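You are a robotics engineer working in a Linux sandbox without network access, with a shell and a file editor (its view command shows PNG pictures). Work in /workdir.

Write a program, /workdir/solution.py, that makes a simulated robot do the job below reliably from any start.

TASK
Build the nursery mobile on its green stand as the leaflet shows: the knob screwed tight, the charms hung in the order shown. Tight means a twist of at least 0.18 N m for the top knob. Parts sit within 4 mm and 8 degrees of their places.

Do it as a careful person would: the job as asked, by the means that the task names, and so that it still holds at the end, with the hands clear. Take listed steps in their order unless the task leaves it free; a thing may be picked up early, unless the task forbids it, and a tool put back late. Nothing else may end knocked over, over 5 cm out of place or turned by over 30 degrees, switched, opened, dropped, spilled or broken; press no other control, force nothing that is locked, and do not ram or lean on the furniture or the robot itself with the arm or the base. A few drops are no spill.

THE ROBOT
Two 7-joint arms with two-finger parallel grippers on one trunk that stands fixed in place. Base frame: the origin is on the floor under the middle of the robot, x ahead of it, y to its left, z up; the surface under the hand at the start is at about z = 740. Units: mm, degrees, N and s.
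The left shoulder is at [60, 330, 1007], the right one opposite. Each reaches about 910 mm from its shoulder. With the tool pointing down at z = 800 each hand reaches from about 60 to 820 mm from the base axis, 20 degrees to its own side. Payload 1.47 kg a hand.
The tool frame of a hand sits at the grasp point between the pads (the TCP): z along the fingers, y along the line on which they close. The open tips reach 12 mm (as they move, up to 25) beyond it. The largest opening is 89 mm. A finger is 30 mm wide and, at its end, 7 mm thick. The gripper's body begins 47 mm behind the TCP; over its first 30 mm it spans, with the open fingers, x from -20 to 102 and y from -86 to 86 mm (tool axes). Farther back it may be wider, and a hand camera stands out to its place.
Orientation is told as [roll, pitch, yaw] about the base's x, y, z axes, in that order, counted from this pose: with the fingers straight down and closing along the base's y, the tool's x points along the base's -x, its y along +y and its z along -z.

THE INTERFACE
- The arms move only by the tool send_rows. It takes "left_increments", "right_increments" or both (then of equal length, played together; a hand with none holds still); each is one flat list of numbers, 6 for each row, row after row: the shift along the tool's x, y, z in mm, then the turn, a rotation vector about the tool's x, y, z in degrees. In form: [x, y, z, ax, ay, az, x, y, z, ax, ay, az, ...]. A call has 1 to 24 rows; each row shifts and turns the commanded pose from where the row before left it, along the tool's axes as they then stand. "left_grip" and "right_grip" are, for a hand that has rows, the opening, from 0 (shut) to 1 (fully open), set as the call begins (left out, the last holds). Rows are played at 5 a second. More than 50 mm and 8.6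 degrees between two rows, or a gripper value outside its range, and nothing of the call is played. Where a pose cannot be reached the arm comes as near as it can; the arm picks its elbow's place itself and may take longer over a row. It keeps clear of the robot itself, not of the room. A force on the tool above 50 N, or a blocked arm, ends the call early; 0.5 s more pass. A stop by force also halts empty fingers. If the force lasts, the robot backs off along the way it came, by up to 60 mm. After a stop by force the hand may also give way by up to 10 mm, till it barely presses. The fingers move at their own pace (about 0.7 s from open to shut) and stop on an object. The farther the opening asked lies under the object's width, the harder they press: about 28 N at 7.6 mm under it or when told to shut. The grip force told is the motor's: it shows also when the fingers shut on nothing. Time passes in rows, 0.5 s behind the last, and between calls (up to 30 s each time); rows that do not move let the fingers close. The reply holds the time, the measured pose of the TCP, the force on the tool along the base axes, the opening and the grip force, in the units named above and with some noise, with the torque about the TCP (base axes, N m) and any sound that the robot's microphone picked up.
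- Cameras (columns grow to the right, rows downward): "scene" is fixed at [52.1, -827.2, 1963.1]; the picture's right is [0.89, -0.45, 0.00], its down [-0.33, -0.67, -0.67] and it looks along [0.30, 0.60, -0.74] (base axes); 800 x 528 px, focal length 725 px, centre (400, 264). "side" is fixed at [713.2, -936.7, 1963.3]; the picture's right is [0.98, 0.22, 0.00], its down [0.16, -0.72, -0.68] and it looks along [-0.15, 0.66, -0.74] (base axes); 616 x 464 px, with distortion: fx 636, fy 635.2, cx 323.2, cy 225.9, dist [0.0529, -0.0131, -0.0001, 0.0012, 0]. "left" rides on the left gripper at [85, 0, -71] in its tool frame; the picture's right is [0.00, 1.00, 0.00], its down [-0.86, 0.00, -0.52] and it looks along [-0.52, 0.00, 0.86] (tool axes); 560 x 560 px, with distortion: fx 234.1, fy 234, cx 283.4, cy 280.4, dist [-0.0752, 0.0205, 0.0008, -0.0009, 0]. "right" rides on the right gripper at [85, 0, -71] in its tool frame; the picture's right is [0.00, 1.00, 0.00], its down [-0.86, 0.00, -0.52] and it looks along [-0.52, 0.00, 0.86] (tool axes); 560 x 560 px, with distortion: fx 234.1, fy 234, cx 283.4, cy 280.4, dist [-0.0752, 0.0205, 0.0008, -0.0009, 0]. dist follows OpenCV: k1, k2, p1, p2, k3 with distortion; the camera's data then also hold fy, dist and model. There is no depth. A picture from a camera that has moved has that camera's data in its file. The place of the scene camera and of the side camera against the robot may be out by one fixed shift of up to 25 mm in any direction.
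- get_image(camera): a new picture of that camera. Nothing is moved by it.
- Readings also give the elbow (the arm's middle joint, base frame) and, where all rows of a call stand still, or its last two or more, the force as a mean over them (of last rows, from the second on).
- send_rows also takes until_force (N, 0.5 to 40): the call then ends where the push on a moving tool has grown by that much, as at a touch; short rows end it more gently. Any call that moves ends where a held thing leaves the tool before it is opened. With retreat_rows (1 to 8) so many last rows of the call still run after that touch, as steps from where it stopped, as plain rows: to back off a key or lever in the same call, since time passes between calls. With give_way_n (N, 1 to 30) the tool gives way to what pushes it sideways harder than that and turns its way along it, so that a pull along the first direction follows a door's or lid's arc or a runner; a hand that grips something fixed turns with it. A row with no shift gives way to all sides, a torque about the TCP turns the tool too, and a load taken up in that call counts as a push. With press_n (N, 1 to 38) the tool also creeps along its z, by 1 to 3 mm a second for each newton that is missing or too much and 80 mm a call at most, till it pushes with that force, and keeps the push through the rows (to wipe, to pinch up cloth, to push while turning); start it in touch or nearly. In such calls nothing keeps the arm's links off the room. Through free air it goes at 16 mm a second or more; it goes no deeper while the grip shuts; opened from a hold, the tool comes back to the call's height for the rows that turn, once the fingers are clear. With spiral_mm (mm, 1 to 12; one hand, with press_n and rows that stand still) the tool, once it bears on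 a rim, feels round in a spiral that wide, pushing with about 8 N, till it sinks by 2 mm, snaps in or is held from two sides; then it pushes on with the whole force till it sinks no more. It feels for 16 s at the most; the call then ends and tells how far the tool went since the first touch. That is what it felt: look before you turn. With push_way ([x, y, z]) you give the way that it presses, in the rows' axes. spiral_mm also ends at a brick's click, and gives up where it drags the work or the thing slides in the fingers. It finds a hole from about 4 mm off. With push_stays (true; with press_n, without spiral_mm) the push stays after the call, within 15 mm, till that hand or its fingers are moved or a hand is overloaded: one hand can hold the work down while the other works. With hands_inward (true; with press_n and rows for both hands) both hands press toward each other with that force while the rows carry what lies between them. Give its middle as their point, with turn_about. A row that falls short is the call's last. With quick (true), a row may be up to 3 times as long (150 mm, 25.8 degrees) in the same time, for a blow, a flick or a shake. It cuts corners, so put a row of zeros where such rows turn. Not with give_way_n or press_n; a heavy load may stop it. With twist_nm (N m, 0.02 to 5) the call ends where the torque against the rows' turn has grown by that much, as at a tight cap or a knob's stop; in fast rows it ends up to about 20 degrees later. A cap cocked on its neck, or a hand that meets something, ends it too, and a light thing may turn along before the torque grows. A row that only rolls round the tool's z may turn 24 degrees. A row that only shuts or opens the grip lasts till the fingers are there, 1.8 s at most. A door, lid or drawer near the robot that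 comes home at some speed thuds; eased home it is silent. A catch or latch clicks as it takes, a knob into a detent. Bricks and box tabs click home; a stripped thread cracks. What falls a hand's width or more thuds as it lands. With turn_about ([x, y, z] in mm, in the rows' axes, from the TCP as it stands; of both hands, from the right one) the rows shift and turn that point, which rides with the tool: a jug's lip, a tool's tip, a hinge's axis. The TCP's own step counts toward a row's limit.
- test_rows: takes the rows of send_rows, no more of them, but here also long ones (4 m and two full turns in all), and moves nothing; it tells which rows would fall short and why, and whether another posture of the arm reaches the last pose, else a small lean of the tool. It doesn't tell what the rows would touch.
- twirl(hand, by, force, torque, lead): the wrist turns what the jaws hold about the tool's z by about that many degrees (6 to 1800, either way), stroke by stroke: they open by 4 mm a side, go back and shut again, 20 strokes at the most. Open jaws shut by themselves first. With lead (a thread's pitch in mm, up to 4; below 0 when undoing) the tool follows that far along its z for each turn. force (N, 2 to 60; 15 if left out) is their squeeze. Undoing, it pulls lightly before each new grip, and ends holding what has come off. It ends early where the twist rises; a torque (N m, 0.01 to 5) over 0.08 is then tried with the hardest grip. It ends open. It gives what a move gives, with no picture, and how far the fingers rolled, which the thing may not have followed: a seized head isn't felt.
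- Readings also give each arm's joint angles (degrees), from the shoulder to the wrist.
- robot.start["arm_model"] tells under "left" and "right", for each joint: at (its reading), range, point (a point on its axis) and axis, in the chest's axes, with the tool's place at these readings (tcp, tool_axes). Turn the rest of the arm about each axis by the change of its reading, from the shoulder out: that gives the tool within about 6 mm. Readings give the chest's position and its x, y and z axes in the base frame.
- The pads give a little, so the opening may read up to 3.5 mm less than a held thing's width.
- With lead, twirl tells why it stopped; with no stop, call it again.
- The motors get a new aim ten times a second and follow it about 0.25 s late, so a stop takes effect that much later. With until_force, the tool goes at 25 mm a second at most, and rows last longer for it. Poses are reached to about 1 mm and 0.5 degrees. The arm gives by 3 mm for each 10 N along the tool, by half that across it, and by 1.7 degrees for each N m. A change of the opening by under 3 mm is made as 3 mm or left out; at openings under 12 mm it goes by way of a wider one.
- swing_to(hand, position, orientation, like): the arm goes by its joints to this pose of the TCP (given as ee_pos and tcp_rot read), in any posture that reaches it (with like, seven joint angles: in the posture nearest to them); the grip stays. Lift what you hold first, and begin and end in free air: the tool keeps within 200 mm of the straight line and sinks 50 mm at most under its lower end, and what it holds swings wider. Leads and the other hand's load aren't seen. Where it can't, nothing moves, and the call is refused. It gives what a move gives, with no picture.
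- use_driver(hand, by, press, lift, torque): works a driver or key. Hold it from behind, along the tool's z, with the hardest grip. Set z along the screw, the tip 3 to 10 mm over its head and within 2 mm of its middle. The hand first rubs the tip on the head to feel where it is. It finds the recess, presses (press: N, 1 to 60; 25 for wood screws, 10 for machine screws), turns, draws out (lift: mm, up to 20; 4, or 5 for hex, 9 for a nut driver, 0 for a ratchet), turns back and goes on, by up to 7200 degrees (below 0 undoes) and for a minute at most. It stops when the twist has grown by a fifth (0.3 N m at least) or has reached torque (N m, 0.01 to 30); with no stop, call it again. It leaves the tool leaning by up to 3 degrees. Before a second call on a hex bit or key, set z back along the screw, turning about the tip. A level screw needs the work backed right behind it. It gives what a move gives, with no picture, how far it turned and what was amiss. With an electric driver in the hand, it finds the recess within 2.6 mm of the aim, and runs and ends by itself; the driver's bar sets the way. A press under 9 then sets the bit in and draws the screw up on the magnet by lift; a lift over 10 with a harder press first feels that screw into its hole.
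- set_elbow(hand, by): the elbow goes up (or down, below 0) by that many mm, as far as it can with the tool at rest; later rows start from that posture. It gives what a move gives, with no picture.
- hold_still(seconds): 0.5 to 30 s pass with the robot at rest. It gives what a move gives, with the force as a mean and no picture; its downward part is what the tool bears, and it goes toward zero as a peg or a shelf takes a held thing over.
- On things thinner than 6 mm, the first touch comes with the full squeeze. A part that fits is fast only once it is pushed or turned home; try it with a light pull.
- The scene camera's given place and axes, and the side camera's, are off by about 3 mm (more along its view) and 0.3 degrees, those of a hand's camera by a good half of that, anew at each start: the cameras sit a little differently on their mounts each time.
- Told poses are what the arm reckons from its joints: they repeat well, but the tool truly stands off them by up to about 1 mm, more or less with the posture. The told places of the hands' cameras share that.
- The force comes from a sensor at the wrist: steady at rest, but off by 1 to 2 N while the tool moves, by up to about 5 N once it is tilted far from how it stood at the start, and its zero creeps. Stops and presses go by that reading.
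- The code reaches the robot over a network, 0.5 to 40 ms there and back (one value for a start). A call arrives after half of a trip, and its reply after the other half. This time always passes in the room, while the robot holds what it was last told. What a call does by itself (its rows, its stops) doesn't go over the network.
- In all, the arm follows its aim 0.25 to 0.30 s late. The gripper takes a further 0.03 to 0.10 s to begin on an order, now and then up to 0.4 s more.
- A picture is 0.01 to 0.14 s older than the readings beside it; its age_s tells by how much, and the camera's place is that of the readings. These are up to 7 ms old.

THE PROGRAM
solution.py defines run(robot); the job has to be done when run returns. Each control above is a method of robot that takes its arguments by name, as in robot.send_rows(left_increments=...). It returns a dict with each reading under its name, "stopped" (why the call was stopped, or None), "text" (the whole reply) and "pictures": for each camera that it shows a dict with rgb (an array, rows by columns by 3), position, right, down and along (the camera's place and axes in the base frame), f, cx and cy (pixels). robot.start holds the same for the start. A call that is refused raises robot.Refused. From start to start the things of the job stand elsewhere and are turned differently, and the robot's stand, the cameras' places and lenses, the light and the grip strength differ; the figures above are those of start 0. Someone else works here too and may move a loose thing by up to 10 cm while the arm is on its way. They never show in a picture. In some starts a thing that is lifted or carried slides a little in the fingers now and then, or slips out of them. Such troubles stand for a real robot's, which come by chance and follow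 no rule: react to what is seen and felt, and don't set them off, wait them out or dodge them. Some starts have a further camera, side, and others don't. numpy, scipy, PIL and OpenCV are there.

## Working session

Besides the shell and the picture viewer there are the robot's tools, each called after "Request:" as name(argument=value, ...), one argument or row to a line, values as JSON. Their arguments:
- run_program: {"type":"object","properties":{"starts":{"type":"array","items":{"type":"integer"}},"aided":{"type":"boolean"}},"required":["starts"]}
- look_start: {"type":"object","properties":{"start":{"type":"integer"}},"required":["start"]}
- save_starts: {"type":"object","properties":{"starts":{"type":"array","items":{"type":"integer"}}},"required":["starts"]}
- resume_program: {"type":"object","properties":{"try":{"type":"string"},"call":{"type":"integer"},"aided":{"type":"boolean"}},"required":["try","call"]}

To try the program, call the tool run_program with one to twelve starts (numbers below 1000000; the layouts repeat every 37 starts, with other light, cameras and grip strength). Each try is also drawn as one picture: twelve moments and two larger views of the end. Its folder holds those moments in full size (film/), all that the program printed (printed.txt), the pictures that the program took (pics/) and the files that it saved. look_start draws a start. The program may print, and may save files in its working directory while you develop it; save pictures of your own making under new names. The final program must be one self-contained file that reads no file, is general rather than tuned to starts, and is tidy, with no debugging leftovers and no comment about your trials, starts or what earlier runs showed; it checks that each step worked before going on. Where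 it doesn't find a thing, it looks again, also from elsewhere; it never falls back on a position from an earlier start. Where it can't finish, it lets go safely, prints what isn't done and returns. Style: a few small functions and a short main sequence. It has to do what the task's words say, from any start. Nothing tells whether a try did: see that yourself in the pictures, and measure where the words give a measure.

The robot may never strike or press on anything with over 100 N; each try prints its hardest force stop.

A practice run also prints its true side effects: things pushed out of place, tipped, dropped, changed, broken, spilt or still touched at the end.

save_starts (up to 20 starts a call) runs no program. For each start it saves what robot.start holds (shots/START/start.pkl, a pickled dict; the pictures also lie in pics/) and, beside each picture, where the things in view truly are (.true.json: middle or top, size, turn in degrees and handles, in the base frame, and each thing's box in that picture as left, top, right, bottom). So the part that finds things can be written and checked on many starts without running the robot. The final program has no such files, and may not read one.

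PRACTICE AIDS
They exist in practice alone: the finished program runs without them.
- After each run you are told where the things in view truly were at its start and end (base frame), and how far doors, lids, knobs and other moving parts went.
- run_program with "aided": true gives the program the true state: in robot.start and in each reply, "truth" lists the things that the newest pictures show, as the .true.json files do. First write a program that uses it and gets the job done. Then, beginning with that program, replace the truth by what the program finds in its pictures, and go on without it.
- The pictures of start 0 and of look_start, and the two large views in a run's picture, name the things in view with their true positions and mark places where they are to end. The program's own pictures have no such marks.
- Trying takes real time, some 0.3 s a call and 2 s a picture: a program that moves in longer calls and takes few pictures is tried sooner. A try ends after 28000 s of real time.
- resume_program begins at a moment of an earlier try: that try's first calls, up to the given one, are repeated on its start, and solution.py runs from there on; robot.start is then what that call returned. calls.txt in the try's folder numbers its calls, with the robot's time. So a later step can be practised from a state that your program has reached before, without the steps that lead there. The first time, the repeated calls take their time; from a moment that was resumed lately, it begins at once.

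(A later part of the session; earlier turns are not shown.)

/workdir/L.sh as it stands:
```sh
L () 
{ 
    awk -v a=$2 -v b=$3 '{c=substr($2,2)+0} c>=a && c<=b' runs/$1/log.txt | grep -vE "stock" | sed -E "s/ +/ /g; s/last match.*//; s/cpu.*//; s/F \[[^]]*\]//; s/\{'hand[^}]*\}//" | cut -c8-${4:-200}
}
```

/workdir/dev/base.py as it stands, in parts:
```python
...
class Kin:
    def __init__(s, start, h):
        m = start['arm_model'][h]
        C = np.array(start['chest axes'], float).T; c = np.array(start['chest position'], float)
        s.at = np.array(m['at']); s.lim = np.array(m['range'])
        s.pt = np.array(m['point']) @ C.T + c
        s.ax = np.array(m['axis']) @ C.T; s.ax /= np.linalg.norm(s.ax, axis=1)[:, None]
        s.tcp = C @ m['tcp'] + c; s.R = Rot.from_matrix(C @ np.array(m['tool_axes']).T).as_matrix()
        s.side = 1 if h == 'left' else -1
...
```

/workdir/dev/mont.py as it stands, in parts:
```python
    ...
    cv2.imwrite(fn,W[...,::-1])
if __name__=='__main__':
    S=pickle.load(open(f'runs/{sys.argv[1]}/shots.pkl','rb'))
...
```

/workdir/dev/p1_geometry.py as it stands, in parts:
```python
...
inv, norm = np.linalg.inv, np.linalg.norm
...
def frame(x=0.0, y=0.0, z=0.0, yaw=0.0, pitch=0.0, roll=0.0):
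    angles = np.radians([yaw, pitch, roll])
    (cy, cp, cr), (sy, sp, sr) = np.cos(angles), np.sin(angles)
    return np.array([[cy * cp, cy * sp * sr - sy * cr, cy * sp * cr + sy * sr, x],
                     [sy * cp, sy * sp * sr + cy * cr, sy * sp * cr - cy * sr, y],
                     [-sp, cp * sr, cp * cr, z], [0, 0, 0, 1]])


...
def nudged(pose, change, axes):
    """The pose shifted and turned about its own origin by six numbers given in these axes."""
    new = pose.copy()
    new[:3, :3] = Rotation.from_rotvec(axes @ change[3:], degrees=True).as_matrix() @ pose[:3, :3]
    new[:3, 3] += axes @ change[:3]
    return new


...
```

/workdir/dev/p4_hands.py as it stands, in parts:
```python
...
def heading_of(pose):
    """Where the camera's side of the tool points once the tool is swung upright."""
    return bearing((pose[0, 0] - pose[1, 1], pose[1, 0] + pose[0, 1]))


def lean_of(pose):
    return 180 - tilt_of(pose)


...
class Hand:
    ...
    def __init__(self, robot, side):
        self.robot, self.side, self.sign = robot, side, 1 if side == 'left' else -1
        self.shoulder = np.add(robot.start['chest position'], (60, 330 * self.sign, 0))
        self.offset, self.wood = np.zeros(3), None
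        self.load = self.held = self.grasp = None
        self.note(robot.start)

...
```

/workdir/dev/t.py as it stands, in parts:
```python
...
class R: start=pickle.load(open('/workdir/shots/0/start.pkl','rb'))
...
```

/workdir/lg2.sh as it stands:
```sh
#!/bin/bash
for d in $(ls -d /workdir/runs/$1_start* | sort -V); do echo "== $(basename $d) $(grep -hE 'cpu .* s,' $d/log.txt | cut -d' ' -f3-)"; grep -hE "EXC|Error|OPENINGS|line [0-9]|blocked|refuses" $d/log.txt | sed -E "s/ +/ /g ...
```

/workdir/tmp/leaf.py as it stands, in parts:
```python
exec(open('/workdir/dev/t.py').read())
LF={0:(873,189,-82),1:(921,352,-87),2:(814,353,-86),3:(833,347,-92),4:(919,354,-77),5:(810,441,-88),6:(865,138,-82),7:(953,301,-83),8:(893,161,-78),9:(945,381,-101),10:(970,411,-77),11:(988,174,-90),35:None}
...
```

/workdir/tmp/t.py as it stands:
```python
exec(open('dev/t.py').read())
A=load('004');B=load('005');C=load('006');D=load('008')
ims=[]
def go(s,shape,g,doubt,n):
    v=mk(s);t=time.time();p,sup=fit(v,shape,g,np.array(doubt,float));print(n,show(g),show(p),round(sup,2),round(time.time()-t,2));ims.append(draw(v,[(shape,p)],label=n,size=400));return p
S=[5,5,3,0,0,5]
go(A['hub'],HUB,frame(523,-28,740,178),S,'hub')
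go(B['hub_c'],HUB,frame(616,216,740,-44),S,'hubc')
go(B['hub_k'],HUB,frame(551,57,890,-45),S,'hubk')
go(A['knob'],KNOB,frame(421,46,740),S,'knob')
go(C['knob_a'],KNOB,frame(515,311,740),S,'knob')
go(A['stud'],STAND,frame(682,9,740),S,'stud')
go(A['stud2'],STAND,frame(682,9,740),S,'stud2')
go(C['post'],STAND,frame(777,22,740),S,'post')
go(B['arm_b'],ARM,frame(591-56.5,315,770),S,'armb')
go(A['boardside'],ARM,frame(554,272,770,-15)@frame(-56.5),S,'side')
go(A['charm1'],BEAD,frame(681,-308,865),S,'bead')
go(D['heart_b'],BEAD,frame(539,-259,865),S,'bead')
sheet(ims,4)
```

Request:
run_program(
  starts=[80,81,82,83,84,85,86,87],
)

```text
start 80: the program ran to its end; ended at 948 s after 574 calls; force stops 0; side effects: none; picture: runs/032_start80/film.png
truly, at the start (base frame, mm): mobile stand middle [479.0, 9.0, 835.0], turned -79.0 degrees; mobile hub middle [434.0, 236.0, 751.0], turned 32.0 degrees; mobile arm middle [569.0, 355.0, 766.0], turned 6.0 degrees; mobile arm middle [574.0, 306.0, 766.0], turned 6.0 degrees; mobile arm middle [579.0, 256.0, 766.0], turned 6.0 degrees; mobile arm middle [584.0, 206.0, 766.0], turned 6.0 degrees; star charm middle [608.0, -288.0, 828.0], turned -89.0 degrees; cloud charm middle [606.0, -156.0, 832.0], turned -89.0 degrees; moon charm middle [609.0, -353.0, 827.0], turned -89.0 degrees; heart charm middle [607.0, -222.0, 827.0], turned -89.0 degrees; top knob middle [749.0, 433.0, 756.0], turned 86.0 degrees; charm stand middle [597.0, -255.0, 804.0], turned -179.0 degrees; parts board middle [578.0, 281.0, 755.0], turned -84.0 degrees
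truly, at the end (base frame, mm): mobile stand middle [519.0, 59.0, 835.0], turned -79.0 degrees; mobile hub middle [519.0, 58.0, 901.0], turned -76.0 degrees; mobile arm middle [500.0, 130.0, 908.0], turned 105.0 degrees; mobile arm middle [591.0, 77.0, 908.0], turned 15.0 degrees; mobile arm middle [447.0, 39.0, 908.0], turned -165.0 degrees; mobile arm middle [538.0, -14.0, 908.0], turned -74.0 degrees; star charm middle [551.0, -58.0, 883.0], turned -75.0 degrees; cloud charm middle [636.0, 88.0, 887.0], turned -76.0 degrees; moon charm middle [488.0, 175.0, 882.0], turned -74.0 degrees; heart charm middle [402.0, 28.0, 882.0], turned -76.0 degrees; top knob middle [519.0, 59.0, 935.0], turned 120.0 degrees
the stand is not where it should be

start 81: the program ran to its end; ended at 892 s after 531 calls; force stops 0; side effects: none; picture: runs/032_start81/film.png
truly, at the start (base frame, mm): mobile stand middle [610.0, 14.0, 835.0], turned -172.0 degrees; mobile hub middle [445.0, -20.0, 751.0], turned -112.0 degrees; mobile arm middle [558.0, 519.0, 766.0], turned 9.0 degrees; mobile arm middle [565.0, 469.0, 766.0], turned 9.0 degrees; mobile arm middle [573.0, 420.0, 766.0], turned 9.0 degrees; mobile arm middle [581.0, 371.0, 766.0], turned 9.0 degrees; star charm middle [567.0, -279.0, 828.0], turned -78.0 degrees; cloud charm middle [539.0, -150.0, 832.0], turned -78.0 degrees; moon charm middle [580.0, -343.0, 827.0], turned -78.0 degrees; heart charm middle [553.0, -215.0, 827.0], turned -78.0 degrees; top knob middle [762.0, 109.0, 756.0], turned -148.0 degrees; charm stand middle [550.0, -249.0, 804.0], turned -168.0 degrees; parts board middle [571.0, 445.0, 755.0], turned -81.0 degrees
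truly, at the end (base frame, mm): mobile stand middle [525.0, 120.0, 835.0], turned -175.0 degrees; mobile hub middle [525.0, 120.0, 901.0], turned -165.0 degrees; mobile arm middle [505.0, 192.0, 908.0], turned 106.0 degrees; mobile arm middle [597.0, 140.0, 908.0], turned 16.0 degrees; mobile arm middle [453.0, 101.0, 908.0], turned -165.0 degrees; mobile arm middle [546.0, 48.0, 908.0], turned -74.0 degrees; star charm middle [557.0, 5.0, 883.0], turned -74.0 degrees; cloud charm middle [642.0, 152.0, 887.0], turned -74.0 degrees; moon charm middle [492.0, 237.0, 882.0], turned -72.0 degrees; heart charm middle [408.0, 88.0, 882.0], turned -73.0 degrees; top knob middle [525.0, 120.0, 935.0], turned 125.0 degrees; parts board middle [571.0, 445.0, 755.0], turned -81.0 degrees; end knob middle [510.0, -676.0, 761.0], turned 28.0 degrees; charm stand middle [550.0, -249.0, 804.0], turned -168.0 degrees
the stand is not where it should be

start 82: the program ran to its end; ended at 1012 s after 622 calls; force stops 0; side effects: none; picture: runs/032_start82/film.png
truly, at the start (base frame, mm): mobile stand middle [616.0, -97.0, 835.0], turned 163.0 degrees; mobile hub middle [657.0, 83.0, 751.0], turned 29.0 degrees; mobile arm middle [584.0, 335.0, 766.0], turned 20.0 degrees; mobile arm middle [602.0, 288.0, 766.0], turned 20.0 degrees; mobile arm middle [619.0, 241.0, 766.0], turned 20.0 degrees; mobile arm middle [637.0, 194.0, 766.0], turned 20.0 degrees; star charm middle [567.0, -421.0, 828.0], turned -62.0 degrees; cloud charm middle [506.0, -305.0, 832.0], turned -62.0 degrees; moon charm middle [598.0, -479.0, 827.0], turned -62.0 degrees; heart charm middle [537.0, -363.0, 827.0], turned -62.0 degrees; top knob middle [448.0, 220.0, 756.0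], turned -156.0 degrees; charm stand middle [543.0, -397.0, 804.0], turned -152.0 degrees
truly, at the end (base frame, mm): mobile stand middle [618.0, -99.0, 835.0], turned 159.0 degrees; mobile hub middle [618.0, -99.0, 901.0], turned 4.0 degrees; mobile arm middle [614.0, -24.0, 908.0], turned 94.0 degrees; mobile arm middle [693.0, -94.0, 908.0], turned 5.0 degrees; mobile arm middle [544.0, -104.0, 908.0], turned -175.0 degrees; mobile arm middle [624.0, -174.0, 908.0], turned -86.0 degrees; star charm middle [627.0, -220.0, 883.0], turned -87.0 degrees; cloud charm middle [741.0, -90.0, 887.0], turned -85.0 degrees; moon charm middle [610.0, 20.0, 882.0], turned -86.0 degrees; heart charm middle [499.0, -108.0, 882.0], turned -87.0 degrees; top knob middle [618.0, -99.0, 935.0], turned -129.0 degrees; charm stand middle [543.0, -397.0, 804.0], turned -152.0 degrees
the left hand cannot reach its place
the left hand cannot reach its place
the knob is not where it should be

start 83: the program ran to its end; ended at 907 s after 542 calls; force stops 0; side effects: none; picture: runs/032_start83/film.png
truly, at the start (base frame, mm): mobile stand middle [623.0, 58.0, 835.0], turned 2.0 degrees; mobile hub middle [512.0, 189.0, 751.0], turned -21.0 degrees; mobile arm middle [705.0, 429.0, 766.0], turned -9.0 degrees; mobile arm middle [697.0, 380.0, 766.0], turned -9.0 degrees; mobile arm middle [689.0, 330.0, 766.0], turned -9.0 degrees; mobile arm middle [681.0, 281.0, 766.0], turned -9.0 degrees; star charm middle [561.0, -274.0, 828.0], turned -97.0 degrees; cloud charm middle [578.0, -143.0, 832.0], turned -97.0 degrees; moon charm middle [553.0, -339.0, 827.0], turned -97.0 degrees; heart charm middle [569.0, -209.0, 827.0], turned -97.0 degrees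; top knob middle [491.0, 317.0, 756.0], turned 116.0 degrees; charm stand middle [555.0, -240.0, 804.0], turned 173.0 degrees; parts board middle [695.0, 355.0, 755.0], turned -99.0 degrees
truly, at the end (base frame, mm): mobile stand middle [591.0, 99.0, 835.0], turned -1.0 degrees; mobile hub middle [591.0, 99.0, 901.0], turned -157.0 degrees; mobile arm middle [562.0, 168.0, 908.0], turned 113.0 degrees; mobile arm middle [660.0, 129.0, 908.0], turned 24.0 degrees; mobile arm middle [620.0, 30.0, 908.0], turned -67.0 degrees; mobile arm middle [522.0, 70.0, 908.0], turned -157.0 degrees; star charm middle [638.0, -10.0, 883.0], turned -67.0 degrees; cloud charm middle [701.0, 146.0, 887.0], turned -66.0 degrees; moon charm middle [543.0, 211.0, 882.0], turned -67.0 degrees; heart charm middle [480.0, 52.0, 882.0], turned -66.0 degrees; top knob middle [591.0, 99.0, 935.0], turned 161.0 degrees
the stand is not where it should be

start 84: the program ran to its end; ended at 1207 s after 912 calls; force stops 0; side effects: mobile cloud on the floor; picture: runs/032_start84/film.png
truly, at the start (base frame, mm): mobile stand middle [714.0, 22.0, 835.0], turned 114.0 degrees; mobile hub middle [515.0, 218.0, 751.0], turned 58.0 degrees; mobile arm middle [667.0, 350.0, 766.0], turned 0.0 degrees; mobile arm middle [666.0, 300.0, 766.0], turned 0.0 degrees; mobile arm middle [666.0, 250.0, 766.0], turned 0.0 degrees; mobile arm middle [666.0, 200.0, 766.0], turned 0.0 degrees; star charm middle [617.0, -303.0, 828.0], turned -69.0 degrees; cloud charm middle [569.0, -180.0, 832.0], turned -69.0 degrees; moon charm middle [641.0, -364.0, 827.0], turned -69.0 degrees; heart charm middle [593.0, -242.0, 827.0], turned -69.0 degrees; top knob middle [637.0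, 516.0, 756.0], turned -134.0 degrees; charm stand middle [596.0, -276.0, 804.0], turned -159.0 degrees; parts board middle [668.0, 275.0, 755.0], turned -90.0 degrees
truly, at the end (base frame, mm): mobile stand middle [580.0, 79.0, 835.0], turned 111.0 degrees; mobile hub middle [581.0, 79.0, 901.0], turned 14.0 degrees; mobile arm middle [562.0, 152.0, 908.0], turned 104.0 degrees; mobile arm middle [653.0, 98.0, 908.0], turned 15.0 degrees; mobile arm middle [599.0, 7.0, 908.0], turned -76.0 degrees; mobile arm middle [509.0, 59.0, 908.0], turned -164.0 degrees; star charm middle [617.0, -303.0, 828.0], turned -69.0 degrees; cloud charm middle [325.0, -38.0, 7.0], turned -19.0 degrees; moon charm middle [551.0, 198.0, 882.0], turned -75.0 degrees; heart charm middle [465.0, 47.0, 882.0], turned 106.0 degrees; top knob middle [580.0, 79.0, 935.0], turned -125.0 degrees
the stand is not where it should be
the heart has slipped out of the fingers
the right hand cannot reach its place
the right hand cannot reach its place
the right hand cannot reach its place
the right hand cannot reach its place
the right hand cannot reach its place
the right hand cannot reach its place
the cloud has slipped out of the fingers
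the cloud is not to be seen
the cloud is not to be seen
the cloud is not to be seen
not done: the cloud is not in its place
not done: the star is not in its place

start 85: the program ran to its end; ended at 784 s after 452 calls; force stops 0; side effects: none; picture: runs/032_start85/film.png
truly, at the start (base frame, mm): mobile stand middle [599.0, -49.0, 835.0], turned 154.0 degrees; mobile hub middle [565.0, 348.0, 751.0], turned -37.0 degrees; mobile arm middle [721.0, 398.0, 766.0], turned 7.0 degrees; mobile arm middle [728.0, 348.0, 766.0], turned 7.0 degrees; mobile arm middle [734.0, 299.0, 766.0], turned 7.0 degrees; mobile arm middle [741.0, 249.0, 766.0], turned 7.0 degrees; star charm middle [671.0, -391.0, 828.0], turned -108.0 degrees; cloud charm middle [712.0, -265.0, 832.0], turned -108.0 degrees; moon charm middle [651.0, -453.0, 827.0], turned -108.0 degrees; heart charm middle [692.0, -328.0, 827.0], turned -108.0 degrees; top knob middle [754.0, 9.0, 756.0], turned -89.0 degrees; charm stand middle [672.0, -356.0, 804.0], turned 162.0 degrees
truly, at the end (base frame, mm): mobile stand middle [545.0, -62.0, 835.0], turned 154.0 degrees; mobile hub middle [545.0, -63.0, 901.0], turned -83.0 degrees; mobile arm middle [536.0, 12.0, 908.0], turned 98.0 degrees; mobile arm middle [619.0, -54.0, 908.0], turned 7.0 degrees; mobile arm middle [471.0, -72.0, 908.0], turned -173.0 degrees; mobile arm middle [554.0, -137.0, 908.0], turned -83.0 degrees; star charm middle [558.0, -182.0, 883.0], turned -83.0 degrees; cloud charm middle [663.0, -48.0, 887.0], turned -83.0 degrees; moon charm middle [529.0, 58.0, 882.0], turned -82.0 degrees; heart charm middle [425.0, -78.0, 883.0], turned -83.0 degrees; top knob middle [545.0, -62.0, 935.0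], turned -71.0 degrees

start 86: the program ran to its end; ended at 1449 s after 908 calls; force stops 0; side effects: none; picture: runs/032_start86/film.png
truly, at the start (base frame, mm): mobile stand middle [551.0, 57.0, 835.0], turned -20.0 degrees; mobile hub middle [616.0, 216.0, 751.0], turned -44.0 degrees; mobile arm middle [591.0, 465.0, 766.0], turned 0.0 degrees; mobile arm middle [591.0, 415.0, 766.0], turned 0.0 degrees; mobile arm middle [591.0, 365.0, 766.0], turned 0.0 degrees; mobile arm middle [591.0, 315.0, 766.0], turned 0.0 degrees; star charm middle [627.0, -302.0, 828.0], turned -105.0 degrees; cloud charm middle [660.0, -175.0, 832.0], turned -105.0 degrees; moon charm middle [610.0, -366.0, 827.0], turned -105.0 degrees; heart charm middle [643.0, -239.0, 827.0], turned -105.0 degrees; top knob middle [403.0, 116.0, 756.0], turned 54.0 degrees; end knob middle [460.0, -676.0, 761.0], turned 28.0 degrees; ribbon rod middle [575.0, -709.0, 766.0], turned 90.0 degrees; knob rest middle [460.0, -710.0, 747.0], turned -90.0 degrees; ribbon rod middle [645.0, -709.0, 766.0], turned 90.0 degrees; rod rest middle [610.0, -710.0, 750.0], turned -90.0 degrees
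truly, at the end (base frame, mm): mobile stand middle [567.0, -5.0, 835.0], turned -26.0 degrees; mobile hub middle [567.0, -6.0, 901.0], turned -77.0 degrees; mobile arm middle [549.0, 67.0, 908.0], turned 105.0 degrees; mobile arm middle [640.0, 11.0, 908.0], turned 13.0 degrees; mobile arm middle [496.0, -26.0, 908.0], turned -164.0 degrees; mobile arm middle [584.0, -78.0, 908.0], turned -77.0 degrees; star charm middle [595.0, -123.0, 883.0], turned 103.0 degrees; cloud charm middle [684.0, 21.0, 887.0], turned -79.0 degrees; moon charm middle [537.0, 113.0, 882.0], turned -76.0 degrees; heart charm middle [451.0, -38.0, 882.0], turned -74.0 degrees; top knob middle [567.0, -5.0, 935.0], turned -3.0 degrees; end knob middle [460.0, -676.0, 761.0], turned 28.0 degrees; parts board middle [593.0, 390.0, 755.0], turned -90.0 degrees
the knob is not where it should be
the right hand met something on its way
the moon is not where it should be

start 87: the program ran to its end; ended at 809 s after 472 calls; force stops 0; side effects: none; picture: runs/032_start87/film.png
truly, at the start (base frame, mm): mobile stand middle [777.0, 22.0, 835.0], turned 149.0 degrees; mobile hub middle [533.0, 23.0, 751.0], turned -54.0 degrees; mobile arm middle [777.0, 350.0, 766.0], turned -27.0 degrees; mobile arm middle [755.0, 305.0, 766.0], turned -27.0 degrees; mobile arm middle [732.0, 260.0, 766.0], turned -27.0 degrees; mobile arm middle [710.0, 216.0, 766.0], turned -27.0 degrees; star charm middle [539.0, -325.0, 828.0], turned -90.0 degrees; cloud charm middle [539.0, -193.0, 832.0], turned -90.0 degrees; moon charm middle [539.0, -390.0, 827.0], turned -90.0 degrees; heart charm middle [539.0, -259.0, 827.0], turned -90.0 degrees; top knob middle [515.0, 311.0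, 756.0], turned -58.0 degrees; parts board middle [745.0, 282.0, 755.0], turned -117.0 degrees; charm stand middle [529.0, -292.0, 804.0], turned -180.0 degrees
truly, at the end (base frame, mm): mobile stand middle [620.0, 117.0, 835.0], turned 149.0 degrees; mobile hub middle [620.0, 117.0, 901.0], turned 23.0 degrees; mobile arm middle [689.0, 147.0, 908.0], turned 25.0 degrees; mobile arm middle [590.0, 185.0, 908.0], turned 114.0 degrees; mobile arm middle [651.0, 48.0, 908.0], turned -66.0 degrees; mobile arm middle [552.0, 86.0, 908.0], turned -155.0 degrees; star charm middle [669.0, 9.0, 883.0], turned -66.0 degrees; cloud charm middle [730.0, 166.0, 887.0], turned -64.0 degrees; moon charm middle [573.0, 228.0, 882.0], turned -63.0 degrees; heart charm middle [511.0, 67.0, 882.0], turned -65.0 degrees; top knob middle [620.0, 117.0, 935.0], turned -2.0 degrees; charm stand middle [529.0, -292.0, 804.0], turned -180.0 degrees
```

```bash
cd /workdir; ./lg2.sh 032
```

```text
== 032_start80 c574 cpu 66 s, 90 pictures, elbow y 402
== 032_start81 c531 cpu 62 s, 81 pictures, elbow y 525
== 032_start82 cpu 80 s, 97 pictures, elbow y 409
== 032_start83 c542 cpu 62 s, 86 pictures, elbow y 464
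== 032_start84 cpu 70 s, 123 pictures, elbow y 474
 885.7 c533 TROUBLE #81 ('the right arm refuses: it found no way there; nothing moved',) ['travel', 'unwind', 'swing', 'call'] last match 1.00
 886.5 c534 TROUBLE #81 ('the right arm refuses: it found no way there; nothing moved',) ['travel', 'unwind', 'swing', 'call'] last match 1.00
 888.7 c536 TROUBLE #81 ('the right arm refuses: it found no way there; nothing moved',) ['travel', 'unwind', 'swing', 'call'] last match 1.00
 889.5 c537 TROUBLE #81 ('the right arm refuses: it found no way there; nothing moved',) ['travel', 'unwind', 'swing', 'call'] last match 1.00
== 032_start85 c452 cpu 39 s, 76 pictures, elbow y 350
== 032_start86 cpu 136 s, 137 pictures, elbow y 451
== 032_start87 c472 cpu 43 s, 74 pictures, elbow y 428
```

```bash
cd /workdir; . ./L.sh; for s in 80 81 83 84; do echo == $s; grep -m2 -oE "stock stand \[[^]]*\]" runs/032_start$s/log.txt | tr '\n' ' '; grep -m1 -B1 "stand is not where" runs/032_start$s/log.txt | sed -E 's/ +/ /g' | cut -c1-140; done; echo; grep -m1 -B9 -A3 "cannot reach" runs/032_start84/log.txt | sed -E "s/ +/ /g; s/F \[[^]]*\]//; s/out of reach, approached as far as the arm can//; s/\(1 is at the shoulder\)//; s/\{'hand[^}]*\}//" | cut -c8-220; echo;  grep -m2 -B6 "cannot reach" runs/032_start82/log.txt | grep -v stock | sed -E "s/ +/ /g; s/F \[[^]]*\]//; s/out of reach, approached as far as the arm can//; s/\(1 is at the shoulder\)//; s/\{'hand[^}]*\}//" | cut -c8-220
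```

```text
== 80
stock stand [480   8 740   3] stock stand [540  50 740   7]  83.2 c54 refit #10 stand score 0.04 [480.1 8.5 740. 9.5 0. 0. ] d [0.2 0.2 0. 0. 0. 0. ]
 83.2 c54 TROUBLE #10 ('the stand is not where it should be',) ['build', 'fit_hub', 'sight'] last match 0.04
== 81
stock stand [609  15 740   0] stock stand [667 -61 740   1]  60.8 c40 refit #9 stand score 0.02 [609.4 13.1 740. 0.4 0. 0. ] d [-0.6 0.5 -0. 0. -0. 0. ]
 60.8 c40 TROUBLE #9 ('the stand is not where it should be',) ['fetch', 'take', 'pick', 'sight'] last match 0.03
== 83
stock stand [624  63 740  -2] stock stand [611 -10 740   0]  80.4 c52 refit #10 stand score 0.04 [624.6 61.7 740. 21.6 0. -0. ] d [ 0.4 -1.1 0. 0. 0. -0. ]
 80.4 c52 TROUBLE #10 ('the stand is not where it should be',) ['build', 'fit_hub', 'sight'] last match 0.05
== 84
stock stand [715  24 740  -1] stock stand [802 -23 740   0]  62.0 c41 refit #9 stand score 0.06 [720.9 19.3 740. -0.8 -0. -0. ] d [ 6.7 -2. -0. -0. 0. -0. ]
 62.0 c41 TROUBLE #9 ('the stand is not where it should be',) ['fetch', 'take', 'pick', 'sight'] last match 0.00

c545 TROUBLE #82 ('the right arm refuses: it found no way there; nothing moved',) ['travel', 'unwind', 'swing', 'call'] last match 0.75
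c546 SHORT right [ 562.2 -27.4 1132.1] [ 175 -43 -91 77 96 -78 -115] ['right hand : row 1 (row 1: joint 1 at its end ; short by 4.0 mm and 0.0 degrees)']
c546 TROUBLE #82 ('the right arm refuses: it found no way there; nothing moved',) ['travel', 'unwind', 'swing', 'call'] last match 0.75
c547 SHORT right [ 563.7 -26.8 1132.2] [ 176 -43 -91 76 96 -78 -115] ['right hand : row 1 (row 1: joint 1 at its end ; short by 36.0 mm and 1.0 degrees)']
c548 set_elbow right  [ 563.5 -26.6 1132.2]  w 15.7 J [ 176 -43 -91 76 96 -78 -115] 
c549 SHORT right [ 564.2 -27.1 1132.1] [ 176 -43 -91 76 96 -78 -115] ['right hand : row 1 (row 1: joint 1 at its end ; short by 19.0 mm and 0.0 degrees)']
c550 SHORT right [ 565.7 -26.5 1132. ] [ 175 -43 -91 76 96 -78 -115] ['right hand : row 1 (row 1: joint 1 at its end ; short by 19.0 mm and 0.0 degrees)']
c551 SHORT right [ 565.7 -26.5 1132.1] [ 175 -43 -91 76 96 -78 -115] ['right hand : row 1 (row 1: joint 1 at its end ; short by 19.0 mm and 0.0 degrees)']
c552 SHORT right [ 566.7 -27. 1131.8] [ 175 -43 -91 76 96 -78 -115] ['right hand : row 1 (row 1: joint 1 at its end ; short by 19.0 mm and 0.0 degrees)']
c552 TROUBLE #82 ('the right hand cannot reach its place',) ['hang_charm', 'thread_in', 'travel', 'settle'] last match 0.75
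c553 TROUBLE #82 ('the right arm refuses: it found no way there; nothing moved',) ['travel', 'unwind', 'swing', 'call'] last match 0.75
c554 TROUBLE #82 ('the right arm refuses: it found no way there; nothing moved',) ['travel', 'unwind', 'swing', 'call'] last match 0.75
c556 set_elbow right  [ 555.3 -191.2 1118.9]  w 15.7 J [ 169 -35 -120 56 142 -85 -147] 

c165 refit #24 hub score 0.95 [616.4 -96.1 889.8 10. -0. 2.8] d [ 0.9 0.6 -0.3 0.1 -0.1 2.5]
c166 SHORT left [ 571.1 -118.3 1000.6] [ 37 58 18 24 -16 99 -126] ['left hand : row 4 (row 4: the arm is stretched; short by 20.0 mm and 0.0 degrees)']
c167 SHORT left [ 569.4 -120.6 999.8] [ 38 59 18 23 -16 99 -126] ['left hand : row 1 (row 1: the arm is stretched; short by 16.0 mm and 0.0 degrees)']
c168 SHORT left [ 567.5 -122.8 1000. ] [ 38 59 18 23 -15 99 -126] ['left hand : row 1 (row 1: the arm is stretched; short by 14.0 mm and 0.0 degrees)']
c169 SHORT left [ 566.3 -124.7 999.1] [ 38 59 17 23 -15 99 -125] ['left hand : row 1 (row 1: the arm is stretched; short by 12.0 mm and 0.0 degrees)']
c170 SHORT left [ 565.8 -125.7 999.1] [ 38 59 17 23 -15 99 -125] ['left hand : row 1 (row 1: the arm is stretched; short by 11.0 mm and 0.0 degrees)']
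c170 TROUBLE #24 ('the left hand cannot reach its place',) ['fit_arm', 'seat', 'travel', 'settle'] last match 0.95

c203 refit #31 hub score 0.96 [615.9 -96.4 889.8 10. -0.3 2.8] d [-0. 1.6 -0.2 -0.2 -0.3 2.8]
c204 SHORT left [ 571.1 -118.5 1000.7] [ 36 58 24 24 -21 99 -124] ['left hand : row 4 (row 4: the arm is stretched; short by 20.0 mm and 0.0 degrees)']
c205 SHORT left [ 567.8 -122.2 1000. ] [ 37 59 24 24 -21 99 -124] ['left hand : row 1 (row 1: the arm is stretched; short by 15.0 mm and 0.0 degrees)']
c206 SHORT left [ 566.4 -124.2 999.4] [ 37 58 23 25 -20 99 -124] ['left hand : row 1 (row 1: the arm is stretched; short by 13.0 mm and 0.0 degrees)']
c207 SHORT left [ 565.4 -125.9 998.6] [ 36 57 23 26 -20 98 -124] ['left hand : row 1 (row 1: the arm is stretched; short by 11.0 mm and 0.0 degrees)']
c208 SHORT left [ 564.1 -126.9 998.8] [ 37 57 23 26 -20 98 -123] ['left hand : row 1 (row 1: the arm is stretched; short by 10.0 mm and 0.0 degrees)']
c208 TROUBLE #31 ('the left hand cannot reach its place',) ['fit_arm', 'seat', 'travel', 'settle'] last match 0.96
```

```bash
cd /workdir; . ./L.sh; F(){ sed -E "s/out of reach, approached as far as the arm can//; s/\(1 is at the shoulder\)//" | cut -c1-170; }; L 032_start84 505 537 300 | F | head -20; L 032_start84 553 800 300 | grep -E "swing_to|slipped" | F; grep -n "J \[" runs/032_start81/log.txt | grep left | sed -E "s/ +/ /g; s/F \[[^]]*\]//; s/\{'[^}]*\}//" | awk -F'J \\[' '{split($2,a," "); s=sin(a[2]*0.01745)*sin(-a[1]*0.01745)*297+330; if(s>420) print substr($0,1,120), s}' | head
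```

```text
c506 send_rows right {'until_force': 3.5} [541.5 195.4 953.3]  w 15.7 J [ 30 35 31 84 -55 48 69] stopped in row 11 (right hand): the force on the tool changed by as much 
c506 lower -0.5
c510 refit #79 moon score 0.78 [550.7 196.1 920. 16.1 0.4 0.3] d [-0.6 -0.9 -0. 1.6 0.4 0.3]
c510 plan cloud [ 567.9 -177.2 865. 21.3 -0. 0. ] right proper lean 45 twist 8 
c515 refit #80 cloud score 1.00 [ 569.3 -180.2 865. 21.3 0. 0. ] d [ 0.2 -3.3 0. -0. 0. -0. ]
c521 refit #81 cloud score 1.00 [ 568.4 -180.2 865. 21.3 0. 0. ] d [-0.8 0.3 0. -0. -0. -0. ]
c529 grip right w 15.7 of 16 at [ 556.8 -184.5 898.1 21.4 -45.1 180. ] exact
c533 TROUBLE #81 ('the right arm refuses: it found no way there; nothing moved',) ['travel', 'unwind', 'swing', 'call'] 
c534 TROUBLE #81 ('the right arm refuses: it found no way there; nothing moved',) ['travel', 'unwind', 'swing', 'call'] 
c536 TROUBLE #81 ('the right arm refuses: it found no way there; nothing moved',) ['travel', 'unwind', 'swing', 'call'] 
c537 TROUBLE #81 ('the right arm refuses: it found no way there; nothing moved',) ['travel', 'unwind', 'swing', 'call'] 
c717 TROUBLE #92 ('the cloud has slipped out of the fingers',) ['travel', 'unwind', 'move', 'send'] 
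c719 swing_to right [ 528.7 -397.4 1095.5]  w 0.0 J [ -4 -4 -4 102 0 78 -8] 
```

```bash
cd /workdir; cat > tmp/fk.py <<'E'
exec(open('/workdir/dev/t.py').read())
def fk(side,q):
    m=R.start['arm_model'][side]
    pose=frame(*m['tcp']); pose[:3,:3]=np.transpose(m['tool_axes'])
    for a,p,ax in list(zip(np.subtract(q,m['at']),m['point'],m['axis']))[::-1]:
        pose=nudged(frame(*p),np.r_[0,0,0,a*np.array(ax)],np.eye(3))@inv(frame(*p))@pose
    return frame(*R.start['chest position'])@pose
if __name__=='__main__':
    for q in ([175,-43,-91,77,96,-78,-115],[169,-35,-120,56,142,-85,-147],[0,0,0,95,0,0,0],[0,0,0,100,0,30,0],[0,-10,0,90,0,45,0],[-4,-4,-4,102,0,78,-8]):
        p=fk('right',q); print(q,p[:3,3].round(),'h %.0f l %.0f'%(heading_of(p),lean_of(p)))
    def path(a,b):
        P=np.array([fk('right',q)[:3,3] for q in np.linspace(a,b,30)]); d=P[-1]-P[0]; t=((P-P[0])@d/(d@d+1e-9)).clip(0,1)
        return 'dev %.0f sink %.0f zmin %.0f'%(norm(P-P[0]-t[:,None]*d,axis=1).max(),min(P[0,2],P[-1,2])-P[:,2].min(),P[:,2].min())
    for a in ([175,-43,-91,77,96,-78,-115],[169,-35,-120,56,142,-85,-147],[157,-36,-139,50,160,-95,-176],[175,-56,-93,98,75,-47,-116],[-92,64,135,150,-73,52,44],[-90,-35,154,83,-46,61,101]):
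        print(a)
        for b in ([0,0,0,95,0,0,0],[0,-10,0,90,0,45,0],[-5,-17,4,119,1,63,0],[30,10,0,95,0,70,0]): print('   ',b,path(a,b))
E
python3 tmp/fk.py
```

```text
[175, -43, -91, 77, 96, -78, -115] [ 563.  -25. 1131.] h 12 l 45
[169, -35, -120, 56, 142, -85, -147] [ 557. -189. 1116.] h 3 l 19
[0, 0, 0, 95, 0, 0, 0] [ 713. -330. 1402.] h 0 l 85
[0, 0, 0, 100, 0, 30, 0] [ 701. -330. 1216.] h 0 l 50
[0, -10, 0, 90, 0, 45, 0] [ 631. -330. 1361.] h 0 l 55
[-4, -4, -4, 102, 0, 78, -8] [ 530. -396. 1091.] h -0 l 4
[175, -43, -91, 77, 96, -78, -115]
    [0, 0, 0, 95, 0, 0, 0] dev 301 sink 0 zmin 1131
    [0, -10, 0, 90, 0, 45, 0] dev 312 sink 0 zmin 1131
    [-5, -17, 4, 119, 1, 63, 0] dev 415 sink 0 zmin 1088
    [30, 10, 0, 95, 0, 70, 0] dev 449 sink 0 zmin 1033
[169, -35, -120, 56, 142, -85, -147]
    [0, 0, 0, 95, 0, 0, 0] dev 295 sink 0 zmin 1116
    [0, -10, 0, 90, 0, 45, 0] dev 305 sink 0 zmin 1116
    [-5, -17, 4, 119, 1, 63, 0] dev 433 sink 0 zmin 1088
    [30, 10, 0, 95, 0, 70, 0] dev 473 sink 0 zmin 1033
[157, -36, -139, 50, 160, -95, -176]
    [0, 0, 0, 95, 0, 0, 0] dev 392 sink 0 zmin 1100
    [0, -10, 0, 90, 0, 45, 0] dev 371 sink 0 zmin 1100
    [-5, -17, 4, 119, 1, 63, 0] dev 432 sink 0 zmin 1088
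    [30, 10, 0, 95, 0, 70, 0] dev 504 sink 0 zmin 1033
[175, -56, -93, 98, 75, -47, -116]
    [0, 0, 0, 95, 0, 0, 0] dev 259 sink 0 zmin 1003
    [0, -10, 0, 90, 0, 45, 0] dev 261 sink 0 zmin 1003
    [-5, -17, 4, 119, 1, 63, 0] dev 384 sink 0 zmin 1003
    [30, 10, 0, 95, 0, 70, 0] dev 460 sink 0 zmin 1003
[-92, 64, 135, 150, -73, 52, 44]
    [0, 0, 0, 95, 0, 0, 0] dev 274 sink 186 zmin 885
    [0, -10, 0, 90, 0, 45, 0] dev 258 sink 208 zmin 863
    [-5, -17, 4, 119, 1, 63, 0] dev 282 sink 273 zmin 798
    [30, 10, 0, 95, 0, 70, 0] dev 255 sink 232 zmin 801
[-90, -35, 154, 83, -46, 61, 101]
    [0, 0, 0, 95, 0, 0, 0] dev 209 sink 0 zmin 994
    [0, -10, 0, 90, 0, 45, 0] dev 165 sink 0 zmin 994
    [-5, -17, 4, 119, 1, 63, 0] dev 142 sink 0 zmin 994
    [30, 10, 0, 95, 0, 70, 0] dev 233 sink 0 zmin 994
```

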